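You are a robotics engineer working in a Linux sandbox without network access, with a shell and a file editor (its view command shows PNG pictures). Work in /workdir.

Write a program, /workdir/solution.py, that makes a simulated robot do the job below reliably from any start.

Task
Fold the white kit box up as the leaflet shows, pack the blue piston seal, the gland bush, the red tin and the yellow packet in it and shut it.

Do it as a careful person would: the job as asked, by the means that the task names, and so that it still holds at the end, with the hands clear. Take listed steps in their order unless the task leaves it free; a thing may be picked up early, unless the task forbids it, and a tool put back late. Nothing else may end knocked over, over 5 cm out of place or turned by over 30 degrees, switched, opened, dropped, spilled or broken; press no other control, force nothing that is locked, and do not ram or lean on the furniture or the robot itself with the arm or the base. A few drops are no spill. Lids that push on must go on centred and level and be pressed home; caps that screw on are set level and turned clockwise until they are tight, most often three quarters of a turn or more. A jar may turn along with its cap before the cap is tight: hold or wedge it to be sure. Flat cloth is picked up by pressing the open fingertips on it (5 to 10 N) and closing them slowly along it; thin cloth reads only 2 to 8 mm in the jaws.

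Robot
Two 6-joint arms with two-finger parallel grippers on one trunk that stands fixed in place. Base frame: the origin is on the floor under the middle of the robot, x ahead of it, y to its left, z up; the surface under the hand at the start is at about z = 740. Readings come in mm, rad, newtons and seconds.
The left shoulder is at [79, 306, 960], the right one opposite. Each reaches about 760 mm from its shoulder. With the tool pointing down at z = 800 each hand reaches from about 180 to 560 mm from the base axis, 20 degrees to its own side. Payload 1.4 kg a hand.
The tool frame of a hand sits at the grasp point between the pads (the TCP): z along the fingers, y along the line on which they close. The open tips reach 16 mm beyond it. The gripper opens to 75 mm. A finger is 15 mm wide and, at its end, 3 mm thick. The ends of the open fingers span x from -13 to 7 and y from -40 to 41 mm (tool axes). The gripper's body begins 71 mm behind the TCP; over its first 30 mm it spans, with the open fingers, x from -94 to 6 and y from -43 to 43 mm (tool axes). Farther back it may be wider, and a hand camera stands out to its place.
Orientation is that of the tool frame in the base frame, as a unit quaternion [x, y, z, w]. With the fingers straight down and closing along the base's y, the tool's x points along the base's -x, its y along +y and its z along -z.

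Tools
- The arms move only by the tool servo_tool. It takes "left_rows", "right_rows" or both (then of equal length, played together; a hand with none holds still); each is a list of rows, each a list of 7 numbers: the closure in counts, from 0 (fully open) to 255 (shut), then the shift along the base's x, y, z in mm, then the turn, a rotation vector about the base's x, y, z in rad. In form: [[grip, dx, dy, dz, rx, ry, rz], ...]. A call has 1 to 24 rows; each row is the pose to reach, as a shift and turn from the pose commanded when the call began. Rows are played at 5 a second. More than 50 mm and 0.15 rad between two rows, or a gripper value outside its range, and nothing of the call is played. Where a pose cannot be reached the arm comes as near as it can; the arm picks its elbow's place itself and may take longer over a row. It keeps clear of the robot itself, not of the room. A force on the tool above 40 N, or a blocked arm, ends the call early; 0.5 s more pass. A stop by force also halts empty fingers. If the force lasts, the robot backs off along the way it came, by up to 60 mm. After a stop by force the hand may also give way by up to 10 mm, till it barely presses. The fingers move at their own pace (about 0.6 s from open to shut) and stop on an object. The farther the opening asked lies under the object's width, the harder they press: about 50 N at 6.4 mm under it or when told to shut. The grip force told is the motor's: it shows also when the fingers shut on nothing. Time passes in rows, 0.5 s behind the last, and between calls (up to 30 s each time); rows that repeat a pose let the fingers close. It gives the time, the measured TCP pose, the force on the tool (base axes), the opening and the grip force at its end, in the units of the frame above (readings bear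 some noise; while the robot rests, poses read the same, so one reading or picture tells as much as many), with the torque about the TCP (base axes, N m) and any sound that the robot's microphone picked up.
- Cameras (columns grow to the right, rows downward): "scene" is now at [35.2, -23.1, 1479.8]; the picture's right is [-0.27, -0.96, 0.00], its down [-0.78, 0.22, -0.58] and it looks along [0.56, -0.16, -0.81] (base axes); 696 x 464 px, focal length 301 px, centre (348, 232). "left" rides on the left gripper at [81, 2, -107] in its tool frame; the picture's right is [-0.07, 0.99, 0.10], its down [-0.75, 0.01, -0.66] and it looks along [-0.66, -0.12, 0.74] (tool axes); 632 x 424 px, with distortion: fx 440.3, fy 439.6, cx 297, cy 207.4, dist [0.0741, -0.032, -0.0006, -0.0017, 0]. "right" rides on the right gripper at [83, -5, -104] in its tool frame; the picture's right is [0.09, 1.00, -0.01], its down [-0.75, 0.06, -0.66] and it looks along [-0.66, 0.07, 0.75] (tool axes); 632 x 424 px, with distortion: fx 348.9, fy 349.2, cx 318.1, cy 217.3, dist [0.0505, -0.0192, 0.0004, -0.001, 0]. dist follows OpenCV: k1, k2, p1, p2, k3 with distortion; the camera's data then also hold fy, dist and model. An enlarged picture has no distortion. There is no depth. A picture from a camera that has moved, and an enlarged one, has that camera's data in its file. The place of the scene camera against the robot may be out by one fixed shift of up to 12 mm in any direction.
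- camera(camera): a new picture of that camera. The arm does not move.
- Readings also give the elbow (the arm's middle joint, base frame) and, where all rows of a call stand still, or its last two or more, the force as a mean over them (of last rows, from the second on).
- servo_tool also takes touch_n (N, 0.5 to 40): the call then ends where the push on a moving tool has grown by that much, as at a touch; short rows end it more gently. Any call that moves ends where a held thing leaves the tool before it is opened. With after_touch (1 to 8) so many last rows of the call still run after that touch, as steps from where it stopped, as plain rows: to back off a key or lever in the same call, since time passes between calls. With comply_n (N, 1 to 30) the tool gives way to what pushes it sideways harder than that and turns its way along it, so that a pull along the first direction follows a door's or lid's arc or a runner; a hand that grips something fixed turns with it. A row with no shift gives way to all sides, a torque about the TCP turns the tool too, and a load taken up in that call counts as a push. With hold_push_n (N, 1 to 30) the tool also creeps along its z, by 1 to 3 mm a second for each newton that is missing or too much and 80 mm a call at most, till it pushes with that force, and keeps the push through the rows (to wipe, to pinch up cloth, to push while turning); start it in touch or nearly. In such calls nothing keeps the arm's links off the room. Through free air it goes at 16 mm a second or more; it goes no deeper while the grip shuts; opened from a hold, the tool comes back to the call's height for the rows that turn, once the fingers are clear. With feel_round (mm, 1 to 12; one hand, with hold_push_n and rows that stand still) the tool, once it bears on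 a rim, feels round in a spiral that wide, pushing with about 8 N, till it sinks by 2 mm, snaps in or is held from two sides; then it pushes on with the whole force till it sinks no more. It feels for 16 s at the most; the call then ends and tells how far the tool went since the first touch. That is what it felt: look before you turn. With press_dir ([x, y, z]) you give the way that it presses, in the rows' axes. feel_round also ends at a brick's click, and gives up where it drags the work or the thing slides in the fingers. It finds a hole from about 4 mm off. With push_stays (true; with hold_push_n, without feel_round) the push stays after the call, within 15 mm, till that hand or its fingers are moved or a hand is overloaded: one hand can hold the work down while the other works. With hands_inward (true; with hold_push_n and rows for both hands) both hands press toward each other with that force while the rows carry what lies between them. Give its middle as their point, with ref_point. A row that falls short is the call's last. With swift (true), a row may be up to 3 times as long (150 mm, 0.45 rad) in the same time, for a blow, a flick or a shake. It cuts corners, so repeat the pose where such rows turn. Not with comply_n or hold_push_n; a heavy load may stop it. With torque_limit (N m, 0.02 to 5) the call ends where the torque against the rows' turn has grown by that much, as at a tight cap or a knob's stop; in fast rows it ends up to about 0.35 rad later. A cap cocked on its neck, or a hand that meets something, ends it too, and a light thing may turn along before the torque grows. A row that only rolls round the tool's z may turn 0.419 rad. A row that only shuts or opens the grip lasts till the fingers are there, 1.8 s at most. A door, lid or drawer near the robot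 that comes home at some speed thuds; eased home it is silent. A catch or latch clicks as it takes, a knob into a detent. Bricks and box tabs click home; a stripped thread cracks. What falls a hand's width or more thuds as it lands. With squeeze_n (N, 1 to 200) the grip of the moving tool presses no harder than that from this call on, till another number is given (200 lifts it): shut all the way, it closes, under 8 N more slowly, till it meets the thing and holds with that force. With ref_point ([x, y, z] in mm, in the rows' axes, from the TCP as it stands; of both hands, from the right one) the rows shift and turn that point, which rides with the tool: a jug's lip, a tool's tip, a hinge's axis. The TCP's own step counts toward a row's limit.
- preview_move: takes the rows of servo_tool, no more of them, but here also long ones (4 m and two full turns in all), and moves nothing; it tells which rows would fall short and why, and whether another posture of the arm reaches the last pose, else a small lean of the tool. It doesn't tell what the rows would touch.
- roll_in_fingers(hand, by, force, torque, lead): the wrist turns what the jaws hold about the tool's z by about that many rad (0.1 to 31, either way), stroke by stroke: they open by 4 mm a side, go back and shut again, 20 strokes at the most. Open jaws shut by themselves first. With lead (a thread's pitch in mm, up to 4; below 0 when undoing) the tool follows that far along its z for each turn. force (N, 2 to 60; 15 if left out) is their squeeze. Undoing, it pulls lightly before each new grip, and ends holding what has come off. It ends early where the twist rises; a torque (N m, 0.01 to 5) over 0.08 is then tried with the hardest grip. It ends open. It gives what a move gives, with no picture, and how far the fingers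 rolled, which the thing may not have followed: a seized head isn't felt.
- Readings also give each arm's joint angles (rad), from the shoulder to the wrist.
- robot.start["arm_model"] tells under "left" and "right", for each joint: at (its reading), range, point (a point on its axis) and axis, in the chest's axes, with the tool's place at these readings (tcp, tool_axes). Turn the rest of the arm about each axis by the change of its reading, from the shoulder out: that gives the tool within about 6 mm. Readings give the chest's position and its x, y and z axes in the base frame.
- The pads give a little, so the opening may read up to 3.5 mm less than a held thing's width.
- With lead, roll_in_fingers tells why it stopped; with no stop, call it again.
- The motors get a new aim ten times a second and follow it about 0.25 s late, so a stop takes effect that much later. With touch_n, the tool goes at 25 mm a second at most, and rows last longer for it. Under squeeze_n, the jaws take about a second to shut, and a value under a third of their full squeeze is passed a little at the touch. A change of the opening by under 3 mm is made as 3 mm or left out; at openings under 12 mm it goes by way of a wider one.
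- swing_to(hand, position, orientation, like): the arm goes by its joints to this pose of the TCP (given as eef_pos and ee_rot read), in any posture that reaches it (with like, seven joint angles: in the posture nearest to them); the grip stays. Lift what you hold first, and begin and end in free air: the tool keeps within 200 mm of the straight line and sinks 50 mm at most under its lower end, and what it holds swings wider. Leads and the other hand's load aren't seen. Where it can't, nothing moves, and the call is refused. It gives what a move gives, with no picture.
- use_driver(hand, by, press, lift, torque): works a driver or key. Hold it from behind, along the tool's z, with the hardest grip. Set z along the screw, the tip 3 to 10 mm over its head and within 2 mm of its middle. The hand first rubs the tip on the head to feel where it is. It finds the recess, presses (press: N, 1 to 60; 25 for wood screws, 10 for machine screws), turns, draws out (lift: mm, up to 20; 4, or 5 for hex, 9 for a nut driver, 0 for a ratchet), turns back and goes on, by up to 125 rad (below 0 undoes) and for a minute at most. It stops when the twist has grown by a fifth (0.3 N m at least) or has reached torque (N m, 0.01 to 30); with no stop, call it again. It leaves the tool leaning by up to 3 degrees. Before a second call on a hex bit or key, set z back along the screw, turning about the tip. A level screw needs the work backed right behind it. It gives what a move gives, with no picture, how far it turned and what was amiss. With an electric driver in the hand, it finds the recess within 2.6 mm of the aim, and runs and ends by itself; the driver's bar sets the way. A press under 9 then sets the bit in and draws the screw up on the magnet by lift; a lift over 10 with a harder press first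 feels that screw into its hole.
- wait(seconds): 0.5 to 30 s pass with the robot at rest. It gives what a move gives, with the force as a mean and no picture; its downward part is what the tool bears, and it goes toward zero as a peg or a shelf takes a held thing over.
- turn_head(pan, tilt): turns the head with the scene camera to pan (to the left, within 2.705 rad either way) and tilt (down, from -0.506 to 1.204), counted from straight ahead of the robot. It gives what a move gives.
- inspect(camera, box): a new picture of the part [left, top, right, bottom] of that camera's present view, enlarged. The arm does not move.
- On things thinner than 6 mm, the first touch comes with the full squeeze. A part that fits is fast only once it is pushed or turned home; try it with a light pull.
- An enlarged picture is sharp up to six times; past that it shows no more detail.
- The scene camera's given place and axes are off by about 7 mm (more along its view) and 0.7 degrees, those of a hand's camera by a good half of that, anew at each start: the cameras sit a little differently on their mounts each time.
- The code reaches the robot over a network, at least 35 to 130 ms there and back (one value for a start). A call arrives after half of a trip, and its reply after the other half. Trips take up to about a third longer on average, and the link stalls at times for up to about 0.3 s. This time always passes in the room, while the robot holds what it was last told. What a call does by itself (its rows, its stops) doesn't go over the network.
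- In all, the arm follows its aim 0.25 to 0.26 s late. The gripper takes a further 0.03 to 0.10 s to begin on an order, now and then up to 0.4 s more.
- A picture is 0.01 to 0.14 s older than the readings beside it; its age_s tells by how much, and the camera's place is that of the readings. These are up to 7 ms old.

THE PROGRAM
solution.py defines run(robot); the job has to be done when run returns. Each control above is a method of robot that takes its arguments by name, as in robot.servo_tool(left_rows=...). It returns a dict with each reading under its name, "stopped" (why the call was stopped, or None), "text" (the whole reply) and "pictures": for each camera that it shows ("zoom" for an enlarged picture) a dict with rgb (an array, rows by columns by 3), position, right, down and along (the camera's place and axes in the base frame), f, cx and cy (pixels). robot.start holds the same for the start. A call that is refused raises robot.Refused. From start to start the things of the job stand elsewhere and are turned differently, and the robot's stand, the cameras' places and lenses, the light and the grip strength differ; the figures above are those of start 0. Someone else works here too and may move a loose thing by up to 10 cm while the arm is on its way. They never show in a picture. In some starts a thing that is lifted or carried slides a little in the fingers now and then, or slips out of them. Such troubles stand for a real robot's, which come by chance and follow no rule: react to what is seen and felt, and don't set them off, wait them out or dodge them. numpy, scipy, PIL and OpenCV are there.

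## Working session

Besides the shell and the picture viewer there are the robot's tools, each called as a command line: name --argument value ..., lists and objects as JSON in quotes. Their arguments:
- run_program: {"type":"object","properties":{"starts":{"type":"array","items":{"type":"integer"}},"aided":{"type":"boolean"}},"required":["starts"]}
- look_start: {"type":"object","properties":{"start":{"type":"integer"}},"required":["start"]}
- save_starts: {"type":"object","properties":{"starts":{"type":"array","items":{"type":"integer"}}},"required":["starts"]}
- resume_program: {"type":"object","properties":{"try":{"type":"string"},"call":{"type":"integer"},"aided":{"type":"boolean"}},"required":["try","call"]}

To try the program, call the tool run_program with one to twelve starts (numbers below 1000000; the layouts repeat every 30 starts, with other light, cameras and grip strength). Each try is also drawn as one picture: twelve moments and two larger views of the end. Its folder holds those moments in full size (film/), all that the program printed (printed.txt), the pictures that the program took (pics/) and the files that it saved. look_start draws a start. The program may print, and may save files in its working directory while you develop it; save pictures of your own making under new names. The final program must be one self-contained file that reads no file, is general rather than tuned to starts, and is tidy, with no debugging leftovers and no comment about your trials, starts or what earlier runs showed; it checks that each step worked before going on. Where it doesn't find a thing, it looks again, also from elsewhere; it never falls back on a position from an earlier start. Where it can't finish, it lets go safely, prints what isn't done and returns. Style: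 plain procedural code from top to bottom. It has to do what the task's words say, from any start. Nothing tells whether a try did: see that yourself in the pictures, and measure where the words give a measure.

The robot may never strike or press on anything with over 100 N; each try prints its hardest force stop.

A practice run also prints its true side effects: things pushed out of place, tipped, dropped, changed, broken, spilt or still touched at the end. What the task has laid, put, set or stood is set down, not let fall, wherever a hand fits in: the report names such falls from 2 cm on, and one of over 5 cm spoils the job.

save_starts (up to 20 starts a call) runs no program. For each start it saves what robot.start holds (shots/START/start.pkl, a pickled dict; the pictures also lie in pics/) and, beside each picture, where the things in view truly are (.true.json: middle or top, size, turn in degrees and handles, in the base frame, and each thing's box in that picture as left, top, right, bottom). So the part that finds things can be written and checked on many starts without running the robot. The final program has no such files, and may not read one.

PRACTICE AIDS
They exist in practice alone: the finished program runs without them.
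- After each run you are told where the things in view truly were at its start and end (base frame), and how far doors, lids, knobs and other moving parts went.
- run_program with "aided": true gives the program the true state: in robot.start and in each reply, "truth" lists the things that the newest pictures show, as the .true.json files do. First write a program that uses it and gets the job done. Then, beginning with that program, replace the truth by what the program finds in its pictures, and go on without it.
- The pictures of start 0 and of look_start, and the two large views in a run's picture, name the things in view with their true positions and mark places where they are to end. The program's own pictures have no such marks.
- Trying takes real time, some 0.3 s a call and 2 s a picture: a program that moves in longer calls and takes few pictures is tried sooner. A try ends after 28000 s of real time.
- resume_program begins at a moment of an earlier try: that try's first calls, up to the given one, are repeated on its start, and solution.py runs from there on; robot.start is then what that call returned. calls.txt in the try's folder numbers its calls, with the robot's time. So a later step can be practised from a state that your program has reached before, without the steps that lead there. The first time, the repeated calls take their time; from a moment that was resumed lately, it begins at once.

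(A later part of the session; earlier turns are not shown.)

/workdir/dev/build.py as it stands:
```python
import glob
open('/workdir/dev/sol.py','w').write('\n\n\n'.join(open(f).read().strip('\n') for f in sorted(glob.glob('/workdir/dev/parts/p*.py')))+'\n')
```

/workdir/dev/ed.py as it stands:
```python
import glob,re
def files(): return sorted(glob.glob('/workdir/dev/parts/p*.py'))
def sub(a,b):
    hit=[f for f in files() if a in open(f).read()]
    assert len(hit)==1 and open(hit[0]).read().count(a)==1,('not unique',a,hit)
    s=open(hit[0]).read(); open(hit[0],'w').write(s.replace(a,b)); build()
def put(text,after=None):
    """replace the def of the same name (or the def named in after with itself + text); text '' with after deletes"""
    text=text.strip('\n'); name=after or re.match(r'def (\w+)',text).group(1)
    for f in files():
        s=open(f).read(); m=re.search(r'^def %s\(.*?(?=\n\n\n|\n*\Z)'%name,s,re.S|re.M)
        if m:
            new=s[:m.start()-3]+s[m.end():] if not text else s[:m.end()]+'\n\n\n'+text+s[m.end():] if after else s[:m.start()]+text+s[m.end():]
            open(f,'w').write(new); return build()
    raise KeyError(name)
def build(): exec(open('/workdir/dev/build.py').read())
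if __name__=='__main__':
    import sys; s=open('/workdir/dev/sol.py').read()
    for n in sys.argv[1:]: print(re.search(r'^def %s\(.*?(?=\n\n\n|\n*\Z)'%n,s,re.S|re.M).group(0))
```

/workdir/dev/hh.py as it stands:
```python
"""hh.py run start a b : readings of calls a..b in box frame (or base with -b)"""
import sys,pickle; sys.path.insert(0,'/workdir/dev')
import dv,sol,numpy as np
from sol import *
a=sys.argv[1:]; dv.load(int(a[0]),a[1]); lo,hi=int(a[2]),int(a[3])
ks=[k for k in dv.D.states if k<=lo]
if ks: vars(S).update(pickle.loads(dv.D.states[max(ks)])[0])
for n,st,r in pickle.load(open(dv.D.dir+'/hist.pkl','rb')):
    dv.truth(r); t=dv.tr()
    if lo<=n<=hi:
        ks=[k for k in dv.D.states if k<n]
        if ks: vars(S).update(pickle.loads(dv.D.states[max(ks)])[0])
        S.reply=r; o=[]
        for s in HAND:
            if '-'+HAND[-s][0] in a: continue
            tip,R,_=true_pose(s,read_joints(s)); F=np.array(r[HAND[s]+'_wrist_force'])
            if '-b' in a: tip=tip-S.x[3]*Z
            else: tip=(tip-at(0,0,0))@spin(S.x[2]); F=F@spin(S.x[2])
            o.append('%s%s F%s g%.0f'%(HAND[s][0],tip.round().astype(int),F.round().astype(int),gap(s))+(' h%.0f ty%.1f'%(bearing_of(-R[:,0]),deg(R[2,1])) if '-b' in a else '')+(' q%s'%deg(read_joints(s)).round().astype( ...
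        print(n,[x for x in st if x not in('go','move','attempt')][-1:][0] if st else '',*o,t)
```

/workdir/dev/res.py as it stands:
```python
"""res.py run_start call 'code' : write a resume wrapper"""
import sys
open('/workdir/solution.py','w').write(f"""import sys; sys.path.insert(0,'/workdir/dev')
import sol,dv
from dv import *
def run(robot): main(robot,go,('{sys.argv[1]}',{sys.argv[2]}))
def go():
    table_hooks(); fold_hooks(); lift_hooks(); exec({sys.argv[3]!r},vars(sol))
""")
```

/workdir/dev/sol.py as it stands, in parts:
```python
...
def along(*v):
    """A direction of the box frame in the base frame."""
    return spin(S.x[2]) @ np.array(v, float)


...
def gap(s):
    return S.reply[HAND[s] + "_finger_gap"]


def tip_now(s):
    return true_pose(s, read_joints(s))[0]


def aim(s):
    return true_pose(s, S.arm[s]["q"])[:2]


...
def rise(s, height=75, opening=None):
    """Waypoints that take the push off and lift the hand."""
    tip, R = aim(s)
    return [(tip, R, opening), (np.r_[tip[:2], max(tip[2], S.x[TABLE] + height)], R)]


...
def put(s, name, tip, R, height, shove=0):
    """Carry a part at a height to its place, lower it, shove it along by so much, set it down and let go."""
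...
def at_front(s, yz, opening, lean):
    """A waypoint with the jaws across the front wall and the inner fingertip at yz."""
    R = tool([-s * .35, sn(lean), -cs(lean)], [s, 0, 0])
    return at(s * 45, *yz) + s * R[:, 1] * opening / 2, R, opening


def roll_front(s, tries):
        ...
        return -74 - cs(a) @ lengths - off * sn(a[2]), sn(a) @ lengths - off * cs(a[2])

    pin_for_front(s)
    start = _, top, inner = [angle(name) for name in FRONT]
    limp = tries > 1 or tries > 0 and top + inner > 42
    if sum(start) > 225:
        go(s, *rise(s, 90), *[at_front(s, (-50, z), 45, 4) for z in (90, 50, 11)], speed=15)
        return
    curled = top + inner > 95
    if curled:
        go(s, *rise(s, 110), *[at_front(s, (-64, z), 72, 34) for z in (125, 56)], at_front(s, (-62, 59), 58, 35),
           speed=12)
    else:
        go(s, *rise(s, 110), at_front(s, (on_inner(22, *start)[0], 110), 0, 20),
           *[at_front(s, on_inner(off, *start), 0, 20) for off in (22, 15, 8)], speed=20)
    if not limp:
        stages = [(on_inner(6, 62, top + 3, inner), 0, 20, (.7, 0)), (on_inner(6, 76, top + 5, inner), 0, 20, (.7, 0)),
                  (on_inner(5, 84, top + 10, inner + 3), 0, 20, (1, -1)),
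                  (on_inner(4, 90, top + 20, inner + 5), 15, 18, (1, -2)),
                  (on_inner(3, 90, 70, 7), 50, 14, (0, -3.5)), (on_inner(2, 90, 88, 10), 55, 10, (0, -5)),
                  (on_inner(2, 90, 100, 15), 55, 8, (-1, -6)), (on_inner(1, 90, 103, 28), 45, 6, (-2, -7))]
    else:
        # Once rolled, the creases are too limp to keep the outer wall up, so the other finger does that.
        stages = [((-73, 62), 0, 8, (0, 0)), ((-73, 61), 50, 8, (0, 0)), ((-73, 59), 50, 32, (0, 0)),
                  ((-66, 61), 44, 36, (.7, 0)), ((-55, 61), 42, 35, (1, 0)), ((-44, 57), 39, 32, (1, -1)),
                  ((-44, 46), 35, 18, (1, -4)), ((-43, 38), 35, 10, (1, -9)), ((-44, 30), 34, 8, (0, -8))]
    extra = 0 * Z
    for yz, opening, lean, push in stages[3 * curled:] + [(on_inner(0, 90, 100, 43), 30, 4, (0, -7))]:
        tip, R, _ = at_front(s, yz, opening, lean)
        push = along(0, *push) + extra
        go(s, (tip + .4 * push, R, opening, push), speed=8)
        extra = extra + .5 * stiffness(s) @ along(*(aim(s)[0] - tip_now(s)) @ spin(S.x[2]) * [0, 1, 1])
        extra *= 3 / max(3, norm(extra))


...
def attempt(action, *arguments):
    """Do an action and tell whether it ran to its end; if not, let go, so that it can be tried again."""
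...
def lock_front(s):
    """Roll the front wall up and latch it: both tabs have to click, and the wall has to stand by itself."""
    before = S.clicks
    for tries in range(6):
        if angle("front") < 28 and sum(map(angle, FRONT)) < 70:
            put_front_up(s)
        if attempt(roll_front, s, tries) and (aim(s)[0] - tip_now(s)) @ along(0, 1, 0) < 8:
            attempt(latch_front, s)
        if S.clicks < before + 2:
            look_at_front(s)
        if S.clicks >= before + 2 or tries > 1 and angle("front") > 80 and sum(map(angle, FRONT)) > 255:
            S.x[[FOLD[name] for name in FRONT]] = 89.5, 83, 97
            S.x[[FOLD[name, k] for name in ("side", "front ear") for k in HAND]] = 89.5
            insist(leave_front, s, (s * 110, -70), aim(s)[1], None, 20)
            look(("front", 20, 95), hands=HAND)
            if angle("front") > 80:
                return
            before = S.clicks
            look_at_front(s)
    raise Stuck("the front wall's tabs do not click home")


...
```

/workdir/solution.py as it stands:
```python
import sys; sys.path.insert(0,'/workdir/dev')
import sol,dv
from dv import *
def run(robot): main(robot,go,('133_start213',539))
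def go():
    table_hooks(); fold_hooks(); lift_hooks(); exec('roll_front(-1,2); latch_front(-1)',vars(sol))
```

resume_program --try "133_start213" --call 539 --aided true

```text
start 213: the program ran to its end; ended at 510 s after 58 calls; force stops 0; side effects: sk box is still touched; sk box roll is still touched; sk box inner is still touched; picture: runs/137_start213/film.png
truly, at the start (base frame, mm): white kit box middle [428.0, -78.0, 732.0], turned -111.0 degrees; blue piston seal middle [380.0, -400.0, 739.0], turned 100.0 degrees; white kit box inside top [429.0, -78.0, 733.0], turned -111.0 degrees; gland bush middle [646.0, 59.0, 740.0], turned -36.0 degrees; red tin middle [365.0, -248.0, 739.0], turned 91.0 degrees; yellow packet middle [439.0, 130.0, 739.0], turned -179.0 degrees; white kit box right front ear middle [296.0, -144.0, 732.0], turned to -0.0 degrees (shut 90.0, open 0.0); white kit box right side middle [388.0, -179.0, 732.0], turned to 0.0 degrees (shut 90.0, open 0.0); white kit box front wall middle [337.0, -43.0, 732.0], turned to -0.0 degrees (shut 90.0, open 0.0); white kit box wall top middle [313.0, -33.0, 732.0], turned to -0.0 degrees (shut 90.0, open 0.0); white kit box inner wall middle [289.0, -24.0, 732.0], turned to -0.0 degrees (shut 90.0, open 0.0); white kit box right back ear middle [478.0, -214.0, 732.0], turned to 0.0 degrees (shut 90.0, open 0.0); white kit box back wall middle [518.0, -112.0, 732.0], turned to -0.0 degrees (shut 90.0, open 0.0); white kit box left front ear middle [374.0, 60.0, 732.0], turned to -0.0 degrees (shut 90.0, open 0.0); white kit box left side middle [467.0, 24.0, 732.0], turned to 0.0 degrees (shut 90.0, open 0.0); white kit box right lid wing middle [570.0, -239.0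, 732.0], turned to 0.0 degrees (shut 90.0, open 0.0)
truly, at the end (base frame, mm): white kit box middle [440.0, -114.0, 732.0], turned -100.0 degrees; blue piston seal middle [380.0, -400.0, 739.0], turned 100.0 degrees; white kit box inside top [442.0, -115.0, 734.0], turned -100.0 degrees; red tin middle [317.0, -314.0, 739.0], turned 106.0 degrees; white kit box left front ear middle [379.0, -46.0, 754.0], turned to 88.2 degrees (shut 90.0, open 0.0); white kit box front wall middle [350.0, -99.0, 747.0], turned to 40.9 degrees (shut 90.0, open 0.0); white kit box inner wall middle [354.0, -100.0, 773.0], turned to 80.6 degrees (shut 90.0, open 0.0); white kit box wall top middle [333.0, -96.0, 765.0], turned to 45.6 degrees (shut 90.0, open 0.0); white kit box left side middle [455.0, -30.0, 755.0], turned to 91.4 degrees (shut 90.0, open 0.0); white kit box right front ear middle [360.0, -159.0, 754.0], turned to 88.1 degrees (shut 90.0, open 0.0); white kit box right side middle [425.0, -199.0, 755.0], turned to 91.5 degrees (shut 90.0, open 0.0); white kit box left back ear middle [520.0, -67.0, 754.0], turned to 89.7 degrees (shut 90.0, open 0.0); white kit box right back ear middle [500.0, -186.0, 754.0], turned to 89.6 degrees (shut 90.0, open 0.0); white kit box back wall middle [535.0, -131.0, 732.0], turned to 0.0 degrees (shut 90.0, open 0.0); white kit box right lid wing middle [612.0, -244.0, 732.0], turned to 0.0 degrees (shut 90.0, open 0.0); white kit box lid middle [626.0, -146.0, 732.0], turned to 0.0 degrees (shut 90.0, open 0.0)
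truly, parts that move: white kit box right front ear turns from 90 (shut) to 0 (open) degrees: -0 at the start, -0 to 112.8 on the way, 88.1 at the end; white kit box right side turns from 90 (shut) to 0 (open) degrees: 0 at the start, 0 to 91.5 on the way, 91.5 at the end; white kit box front wall turns from 90 (shut) to 0 (open) degrees: -0 at the start, -0 to 89.2 on the way, 40.9 at the end; white kit box wall top turns from 90 (shut) to 0 (open) degrees: -0 at the start, -0 to 78.6 on the way, 45.6 at the end; white kit box inner wall turns from 90 (shut) to 0 (open) degrees: -0 at the start, -0 to 101.9 on the way, 80.6 at the end; white kit box right back ear turns from 90 (shut) to 0 (open) degrees: 0 at the start, 0 to 89.6 on the way, 89.6 at the end; white kit box back wall turns from 90 (shut) to 0 (open) degrees: -0 at the start, -1.4 to -0 on the way, 0 at the end; white kit box left front ear turns from 90 (shut) to 0 (open) degrees: -0 at the start, -0 to 100.6 on the way, 88.2 at the end
```

```bash
cd /workdir && cp dev/good_129.py solution.py; cut -c1-120 runs/136_start213/log.txt; cut -c1-120 runs/137_start213/log.txt; timeout 100 python3 dev/hh.py 137 213 539 600 -l | cut -c1-120
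```

```text
NOTE 512 heard: click, click
518 end real26 t440 [439, -115, -100, 0] L91 R90 LF90 RF90 LB90 RB90 F89 T86 I93
555 roll_front t477 [439, -115, -101, 0] L91 R90 LF100 RF112 LB90 RB90 F47 T37 I88 | l e[  2 -15  18] F[  1   6 -18] g46
597 end real82 t510 [440, -114, -100, 0] LF88 RF88 F41 T46 I81
541 roll_front l[-46 -89  41] F[ 0 -2  0] g58 [439, -115, -100, 0] L87 R90 LF78 RF89 LB90 RB90 F25 T54 I60
543 roll_front l[-46 -90  41] F[ 1 -3  0] g47 [439, -115, -100, 0] F30 T33 I80
545 roll_front l[-46 -88  40] F[-1 -8  2] g47 [439, -115, -100, 0] F32 T28 I86
547 roll_front l[-45 -87  37] F[ -3 -11   6] g46 [439, -115, -101, 0] T31 I88
549 roll_front l[-44 -82  32] F[ -3 -11   8] g46 [439, -115, -101, 0] L90 LF93 RF92 F36 T39
551 roll_front l[-44 -78  33] F[ -3 -12  14] g46 [439, -115, -101, 0] LF99 RF107 F44 T36 I90
553 roll_front l[-44 -77  33] F[ -4 -11  18] g46 [439, -115, -101, 0] RF111 F46
555 roll_front l[-43 -77  31] F[-3 -9 21] g46 [439, -115, -101, 0] I88
557 latch_front l[-43 -77  31] F[-3 -7 14] g46 [439, -115, -101, 0] RF113 T38
559 latch_front l[-43 -77  31] F[ 0 -1 14] g46 [439, -115, -101, 0] RF110 T40 I85
561 latch_front l[-43 -77  31] F[ 0 -1 11] g46 [439, -115, -101, 0] RF105
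563 latch_front l[-43 -77  31] F[-1 -2 11] g46 [439, -115, -101, 0] LF98
565 latch_front l[-43 -77  31] F[-4 -7 13] g46 [439, -115, -101, 0] 
567 latch_front l[-43 -78  31] F[ 0 -2 12] g46 [439, -115, -101, 0] 
569 latch_front l[-43 -77  31] F[-4 -7 14] g46 [439, -115, -101, 0] LF100
571 latch_front l[-43 -78  31] F[ 0 -2 12] g46 [439, -115, -101, 0] LF97 RF103
573 latch_front l[-43 -77  31] F[-4 -7 14] g46 [439, -115, -101, 0] LF99 RF105
575 latch_front l[-43 -78  31] F[ 0 -1 11] g46 [439, -115, -101, 0] L91 LF98 RF103
577 latch_front l[-43 -77  31] F[-4 -8 15] g46 [439, -115, -101, 0] LF100 RF105
579 latch_front l[-43 -78  31] F[ 0 -2 12] g46 [439, -115, -101, 0] LF96 RF101
581 latch_front l[-43 -77  31] F[-4 -7 13] g46 [439, -115, -101, 0] LF98 RF103
583 latch_front l[-43 -78  31] F[-1 -3 11] g46 [439, -115, -101, 0] 
585 latch_front l[-43 -78  31] F[-1 -1 11] g46 [440, -115, -100, 0] 
587 latch_front l[-43 -79  29] F[-2 -2 15] g47 [440, -115, -100, 0] LF94 RF99 F44 T48 I78
589 latch_front l[-46 -84   2] F[ 0 -2  9] g44 [439, -114, -100, 1] LF88 RF92 F42 T50 I75
591 latch_front l[-47 -84   1] F[ 1  0 16] g44 [439, -114, -100, 1] RF90
593 latch_front l[-45 -83   2] F[-1 -2  2] g44 [439, -114, -100, 0] 
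595 latch_front l[-45 -83   2] F[ 1 -1 -4] g44 [439, -114, -100, 0] RF88 T46 I80
597 park l[-45 -82   3] F[-1 -2 -1] g44 [440, -114, -100, 0] 
```

```bash
cd /workdir/dev; cat > /tmp/e.py <<'E'
from ed import *
sub("""    curled = top + inner > 95
    if curled:
        go(s, *rise(s, 110), *[at_front(s, (-64, z), 72, 34) for z in (125, 56)], at_front(s, (-62, 59), 58, 35),
           speed=12)
""","""    curled = top + inner > 95
    if curled:  # it has sprung open, and the outer finger pushes it up again
        path = [(-66, 125), (-66, 56), (-51, 63), (-37, 67), (-19, 68)]
        go(s, *rise(s, 110), *[at_front(s, yz, 72, 34) for yz in path], speed=12)
""")
sub("stages[3 * curled:]","stages[5 * curled:]")
sub("    if not limp:\n","    if not (limp or curled):\n")
E
PYTHONPATH=. python3 /tmp/e.py; cd ..; python3 dev/res.py 133_start213 539 'lock_front(-1)'
```

```text
(no output)
```

resume_program --try "133_start213" --call 539 --aided true

```text
start 213: the program ran to its end; ended at 787 s after 377 calls; force stops 0; side effects: none; picture: runs/138_start213/film.png
truly, at the start (base frame, mm): white kit box middle [428.0, -78.0, 732.0], turned -111.0 degrees; blue piston seal middle [380.0, -400.0, 739.0], turned 100.0 degrees; white kit box inside top [429.0, -78.0, 733.0], turned -111.0 degrees; gland bush middle [646.0, 59.0, 740.0], turned -36.0 degrees; red tin middle [365.0, -248.0, 739.0], turned 91.0 degrees; yellow packet middle [439.0, 130.0, 739.0], turned -179.0 degrees; white kit box right front ear middle [296.0, -144.0, 732.0], turned to -0.0 degrees (shut 90.0, open 0.0); white kit box right side middle [388.0, -179.0, 732.0], turned to 0.0 degrees (shut 90.0, open 0.0); white kit box front wall middle [337.0, -43.0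, 732.0], turned to -0.0 degrees (shut 90.0, open 0.0); white kit box wall top middle [313.0, -33.0, 732.0], turned to -0.0 degrees (shut 90.0, open 0.0); white kit box inner wall middle [289.0, -24.0, 732.0], turned to -0.0 degrees (shut 90.0, open 0.0); white kit box right back ear middle [478.0, -214.0, 732.0], turned to 0.0 degrees (shut 90.0, open 0.0); white kit box back wall middle [518.0, -112.0, 732.0], turned to -0.0 degrees (shut 90.0, open 0.0); white kit box left front ear middle [374.0, 60.0, 732.0], turned to -0.0 degrees (shut 90.0, open 0.0); white kit box left side middle [467.0, 24.0, 732.0], turned to 0.0 degrees (shut 90.0, open 0.0); white kit box right lid wing middle [570.0, -239.0, 732.0], turned to 0.0 degrees (shut 90.0, open 0.0)
truly, at the end (base frame, mm): white kit box middle [450.0, -116.0, 732.0], turned -103.0 degrees; blue piston seal middle [380.0, -400.0, 739.0], turned 100.0 degrees; white kit box inside top [451.0, -116.0, 733.0], turned -103.0 degrees; red tin middle [317.0, -314.0, 739.0], turned 106.0 degrees; yellow packet middle [412.0, 183.0, 739.0], turned 162.0 degrees; white kit box left front ear middle [394.0, -43.0, 754.0], turned to 88.8 degrees (shut 90.0, open 0.0); white kit box inner wall middle [359.0, -94.0, 783.0], turned to 70.3 degrees (shut 90.0, open 0.0); white kit box right side middle [430.0, -199.0, 755.0], turned to 92.0 degrees (shut 90.0, open 0.0); white kit box wall top middle [344.0, -90.0, 765.0], turned to 26.8 degrees (shut 90.0, open 0.0); white kit box left side middle [470.0, -32.0, 755.0], turned to 91.4 degrees (shut 90.0, open 0.0); white kit box front wall middle [361.0, -95.0, 747.0], turned to 41.5 degrees (shut 90.0, open 0.0); white kit box right front ear middle [367.0, -155.0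, 753.0], turned to 88.8 degrees (shut 90.0, open 0.0); white kit box right back ear middle [505.0, -191.0, 754.0], turned to 89.2 degrees (shut 90.0, open 0.0); white kit box left back ear middle [533.0, -73.0, 754.0], turned to 89.4 degrees (shut 90.0, open 0.0); white kit box back wall middle [544.0, -138.0, 732.0], turned to -0.2 degrees (shut 90.0, open 0.0); white kit box right lid wing middle [613.0, -256.0, 732.0], turned to 0.5 degrees (shut 90.0, open 0.0)
truly, parts that move: white kit box right front ear turns from 90 (shut) to 0 (open) degrees: -0 at the start, -0 to 104.1 on the way, 88.8 at the end; white kit box right side turns from 90 (shut) to 0 (open) degrees: 0 at the start, 0 to 92.2 on the way, 92 at the end; white kit box front wall turns from 90 (shut) to 0 (open) degrees: -0 at the start, -0 to 90.5 on the way, 41.5 at the end; white kit box wall top turns from 90 (shut) to 0 (open) degrees: -0 at the start, -3.3 to 70.8 on the way, 26.8 at the end; white kit box inner wall turns from 90 (shut) to 0 (open) degrees: -0 at the start, -0 to 123.3 on the way, 70.3 at the end; white kit box right back ear turns from 90 (shut) to 0 (open) degrees: 0 at the start, 0 to 89.6 on the way, 89.2 at the end; white kit box back wall turns from 90 (shut) to 0 (open) degrees: -0 at the start, -2.4 to 3.2 on the way, -0.2 at the end; white kit box left front ear turns from 90 (shut) to 0 (open) degrees: -0 at the start, -0 to 117 on the way, 88.8 at the end
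```

```bash
cd /workdir; cp dev/good_129.py solution.py; cut -c1-120 runs/138_start213/log.txt | grep -v "left the tool" | head -14; timeout 100 python3 dev/hh.py 138 213 539 597 -l | cut -c1-110
```

```text
551 roll_front t475 [438, -115, -101, 0] L92 R92 LF92 RF104 LB90 RB90 F76 I118 | l e[-1  4 10] F[ 0 -1 -8] g43
601 look t511 0.66 [-2.6 -4.1 -1.1] F40/39 T35/16 I49/68
604 look t519 0.77 [-2.9 -4.3 -1. ] T35/16 I49/68
626 roll_front t535 [449, -117, -101, 0] LF90 RF90 F87 T46 I106 | l e[-3  6 -6] F[ 0 -1 -1] g30
656 look t561 0.76 [-0.8 -4.6 -0.9] F50/52 T61/30 I42/69
659 look t570 0.83 [-0.7 -4.4 -0.7] T60/30 I42/69
671 roll_front t582 [443, -113, -100, 0] LF117 F72 T5 I112 | l e[-1  2  9] F[ 0  0 -8] g44
721 look t617 0.82 [-2.2 -4.5 -0.6] F40/44 T65/27 I42/70
724 look t626 0.86 [-1.8 -4.5 -0.6] T65/27 I42/70
736 roll_front t637 [444, -113, -101, 0] LF106 I114 | l e[-1  2  9] F[ 0  0 -7] g44
786 look t672 0.78 [-1.8 -5.  -1.2] F43/46 T68/27 I40/70
789 look t681 0.78 [-2.1 -6.8 -2.2] T68/27 I40/70
801 roll_front t692 [446, -113, -102, 0] LF116 I113 | l e[-2  3  9] F[ 0  0 -8] g44
851 look t728 0.72 [-2.4 -4.2 -0.8] F35/41 T81/27 I32/70
541 roll_front l[-42 -72  39] F[-2 -3  0] g72 [439, -115, -100, 0] L84 R90 LF82 RF89 LB90 RB90 F50 T54 I59
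543 roll_front l[-41 -77  37] F[2 5 0] g45 [439, -115, -100, 0] LF86 F62 T19 I97
545 roll_front l[-42 -74  33] F[ 0 -3  0] g41 [438, -115, -101, 1] L92 R92 LF102 RF103 F70 T-3 I123
547 roll_front l[-42 -72  29] F[ 1 -5  1] g42 [438, -115, -101, 1] F73 T-1 I120
549 roll_front l[-42 -72  28] F[-3 -8  5] g42 [438, -115, -101, 1] 
551 roll_front l[-41 -71  25] F[ 0 -5  8] g43 [438, -115, -101, 0] LF92 F76 T1 I118
553 latch_front l[-40 -70  24] F[-2 -6 10] g43 [438, -115, -101, 0] LF90
555 latch_front l[-40 -71  24] F[1 1 9] g43 [438, -115, -101, 0] F78
557 latch_front l[-40 -71  24] F[0 2 7] g43 [438, -115, -101, 0] 
559 latch_front l[-40 -71  24] F[-1  2  7] g43 [438, -115, -101, 0] 
561 latch_front l[-40 -70  24] F[-3 -5  8] g43 [438, -115, -101, 0] 
563 latch_front l[-38 -72  24] F[-1  2  8] g43 [438, -115, -101, 0] 
565 latch_front l[-40 -70  24] F[-2 -3  7] g43 [438, -115, -101, 0] 
567 latch_front l[-38 -72  24] F[0 2 7] g43 [438, -115, -101, 0] 
569 latch_front l[-40 -70  24] F[-2 -4  8] g43 [438, -115, -101, 0] 
571 latch_front l[-38 -72  24] F[-1  1  8] g43 [438, -115, -101, 0] 
573 latch_front l[-40 -70  24] F[-2 -3  7] g43 [438, -115, -101, 0] 
575 latch_front l[-38 -72  24] F[0 1 8] g43 [438, -115, -101, 0] 
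577 latch_front l[-40 -71  24] F[-3 -3  8] g43 [438, -115, -101, 0] 
579 latch_front l[-38 -72  24] F[-1  1  7] g43 [438, -115, -101, 0] 
581 latch_front l[-38 -73  24] F[-1  0  6] g43 [438, -115, -100, 0] 
583 latch_front l[-38 -73  23] F[-1 -1 11] g45 [438, -115, -100, 0] RF102 F75 T19 I103
585 latch_front l[-39 -74  21] F[-2 -1 15] g45 [438, -115, -100, 0] 
587 latch_front l[-39 -74  21] F[-4 -2 21] g45 [438, -115, -100, 0] 
589 latch_front l[-38 -75  20] F[-2 -1  8] g48 [438, -115, -100, 0] RF100 F70 T42 I81
591 latch_front l[-37 -75  21] F[-1  0  2] g44 [438, -115, -100, 2] F75 T11 I111
593 park l[-37 -76  21] F[-1 -1  1] g44 [438, -115, -100, 0] RF94 F72
595 look_at_front l[-36 -77  21] F[0 0 0] g64 [449, -117, -101, 0] RF90 F44 T16 I68
597 leave_front l[-128 -134   79] F[ 2  3 -1] g73 [449, -117, -101, 0] F39
```

```bash
cd /workdir && timeout 100 python3 dev/hh.py 138 213 604 650 -l | cut -c1-110
```

```text
606 roll_front l[ -47 -100   66] F[-1 -2  0] g0 [449, -117, -101, 0] 
608 roll_front l[-45 -77  61] F[-3 -4  0] g0 [449, -117, -101, 0] F44 T28
610 roll_front l[-46 -95  58] F[2 4 0] g50 [449, -117, -101, 0] F41 T32 I74
612 roll_front l[-47 -93  48] F[ 1  0 -1] g50 [449, -117, -101, 0] I78
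614 roll_front l[-47 -85  48] F[-1 -2  3] g44 [449, -117, -101, 0] F43 T35
616 roll_front l[-46 -82  47] F[-4 -9  6] g42 [449, -117, -101, 0] F47
618 roll_front l[-48 -66  38] F[ 0 -3  0] g39 [449, -117, -101, 0] F66 T39 I83
620 roll_front l[-47 -60  34] F[-2 -4  4] g34 [449, -117, -101, 0] LF97 F76 T34 I91
622 roll_front l[-47 -56  29] F[-3 -6  8] g35 [449, -117, -101, 0] F83 T36 I92
624 roll_front l[-48 -56  14] F[-1 -1  2] g32 [449, -117, -101, 0] LF90 F86 T41 I106
626 roll_front l[-49 -56   9] F[ 0 -1  2] g30 [449, -117, -101, 0] T46
628 latch_front l[-48 -60   5] F[-1 -1  1] g20 [449, -117, -101, 0] F89 T53 I112
630 latch_front l[-46 -63   4] F[1 3 0] g16 [449, -117, -101, 0] T56 I114
632 latch_front l[-47 -66   3] F[1 5 1] g13 [449, -117, -101, 0] T59 I116
634 latch_front l[-47 -66   3] F[3 5 2] g9 [449, -117, -101, 0] T61 I119
636 latch_front l[-47 -69   3] F[0 4 0] g9 [448, -116, -100, 2] T63 I117
638 latch_front l[-48 -70   2] F[0 2 4] g9 [447, -116, -100, 2] T65
640 latch_front l[-48 -70   2] F[0 1 6] g9 [447, -115, -100, 2] T67 I113
642 latch_front l[-49 -71   1] F[ 0  1 15] g9 [447, -115, -100, 2] T70 I111
644 latch_front l[-48 -70   2] F[-1  0  3] g9 [447, -115, -100, 2] 
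646 latch_front l[-49 -78   2] F[-1 -1 -1] g40 [447, -115, -100, 0] I105
648 park l[-49 -77   2] F[-1  0 -1] g40 [429, -111, -98, 0] F83 T48 I90
650 look_at_front l[-49 -77   4] F[ 0  0 -1] g60 [439, -113, -99, 0] F56 T30 I69
```

```bash
cd /workdir/dev; grep -h " roll_front t" ../runs/1[12]*_start*/log.txt ../runs/133_start*/log.txt | grep -o "g[0-9]*$" | sort | uniq -c | tr '\n' ' '; cat > /tmp/e.py <<'E'
from ed import *
s=open('/workdir/dev/cand_133.py').read()
put(re.search(r'^def roll_front\(.*?(?=\n\n\n)',s,re.S|re.M).group(0))
sub("if attempt(roll_front, s, tries) and (aim(s)[0] - tip_now(s)) @ along(0, 1, 0) < 8:","if attempt(roll_front, s, tries) and (aim(s)[0] - tip_now(s)) @ along(0, 1, 0) < 8 and gap(s) < 38:")
E
PYTHONPATH=. python3 /tmp/e.py; cd ..; diff dev/sol.py dev/good_129.py; awk 'length>120' dev/sol.py; cp dev/sol.py dev/cand_139.py; cp dev/sol.py solution.py
```

```text
      2 g28      45 g30       3 g31       2 g32       1 g34       2 g45 1525,1526c1525,1526
<     (tip, R), steep = pose(0, 20), pose(0, 10)[1]
<     go(s, (at(s * 25, -145, 70), steep, 72), (at(s * 25, -145, 13), steep), (at(s * 25, -133, 19), R, 60),
---
>     tip, R = pose(0, 20)
>     go(s, (at(s * 25, -152, 70), R, 60), (at(s * 25, -152, 17), R), (at(s * 25, -140, 17), R, 45),
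1532c1532
<     go(s, pose(88, 0), (tip, steep, 30), (tip + 50 * Z, R), speed=15)
---
>     go(s, pose(88, 0), (tip, pose(0, 10)[1], 30), (tip + 50 * Z, R), speed=15)
1578c1578
<     for opening in (22, 16, 11, 6) + (17, 6) * 5:  # tabs that stick on the floor come free while the grip is loose
---
>     for opening in (22, 16, 11, 6):
1581,1582d1580
<         if opening == 6 and gap(s) < 11.5:
<             break
1944c1942
<         if attempt(roll_front, s, tries) and (aim(s)[0] - tip_now(s)) @ along(0, 1, 0) < 8 and gap(s) < 38:
---
>         if attempt(roll_front, s, tries) and (aim(s)[0] - tip_now(s)) @ along(0, 1, 0) < 8:
```

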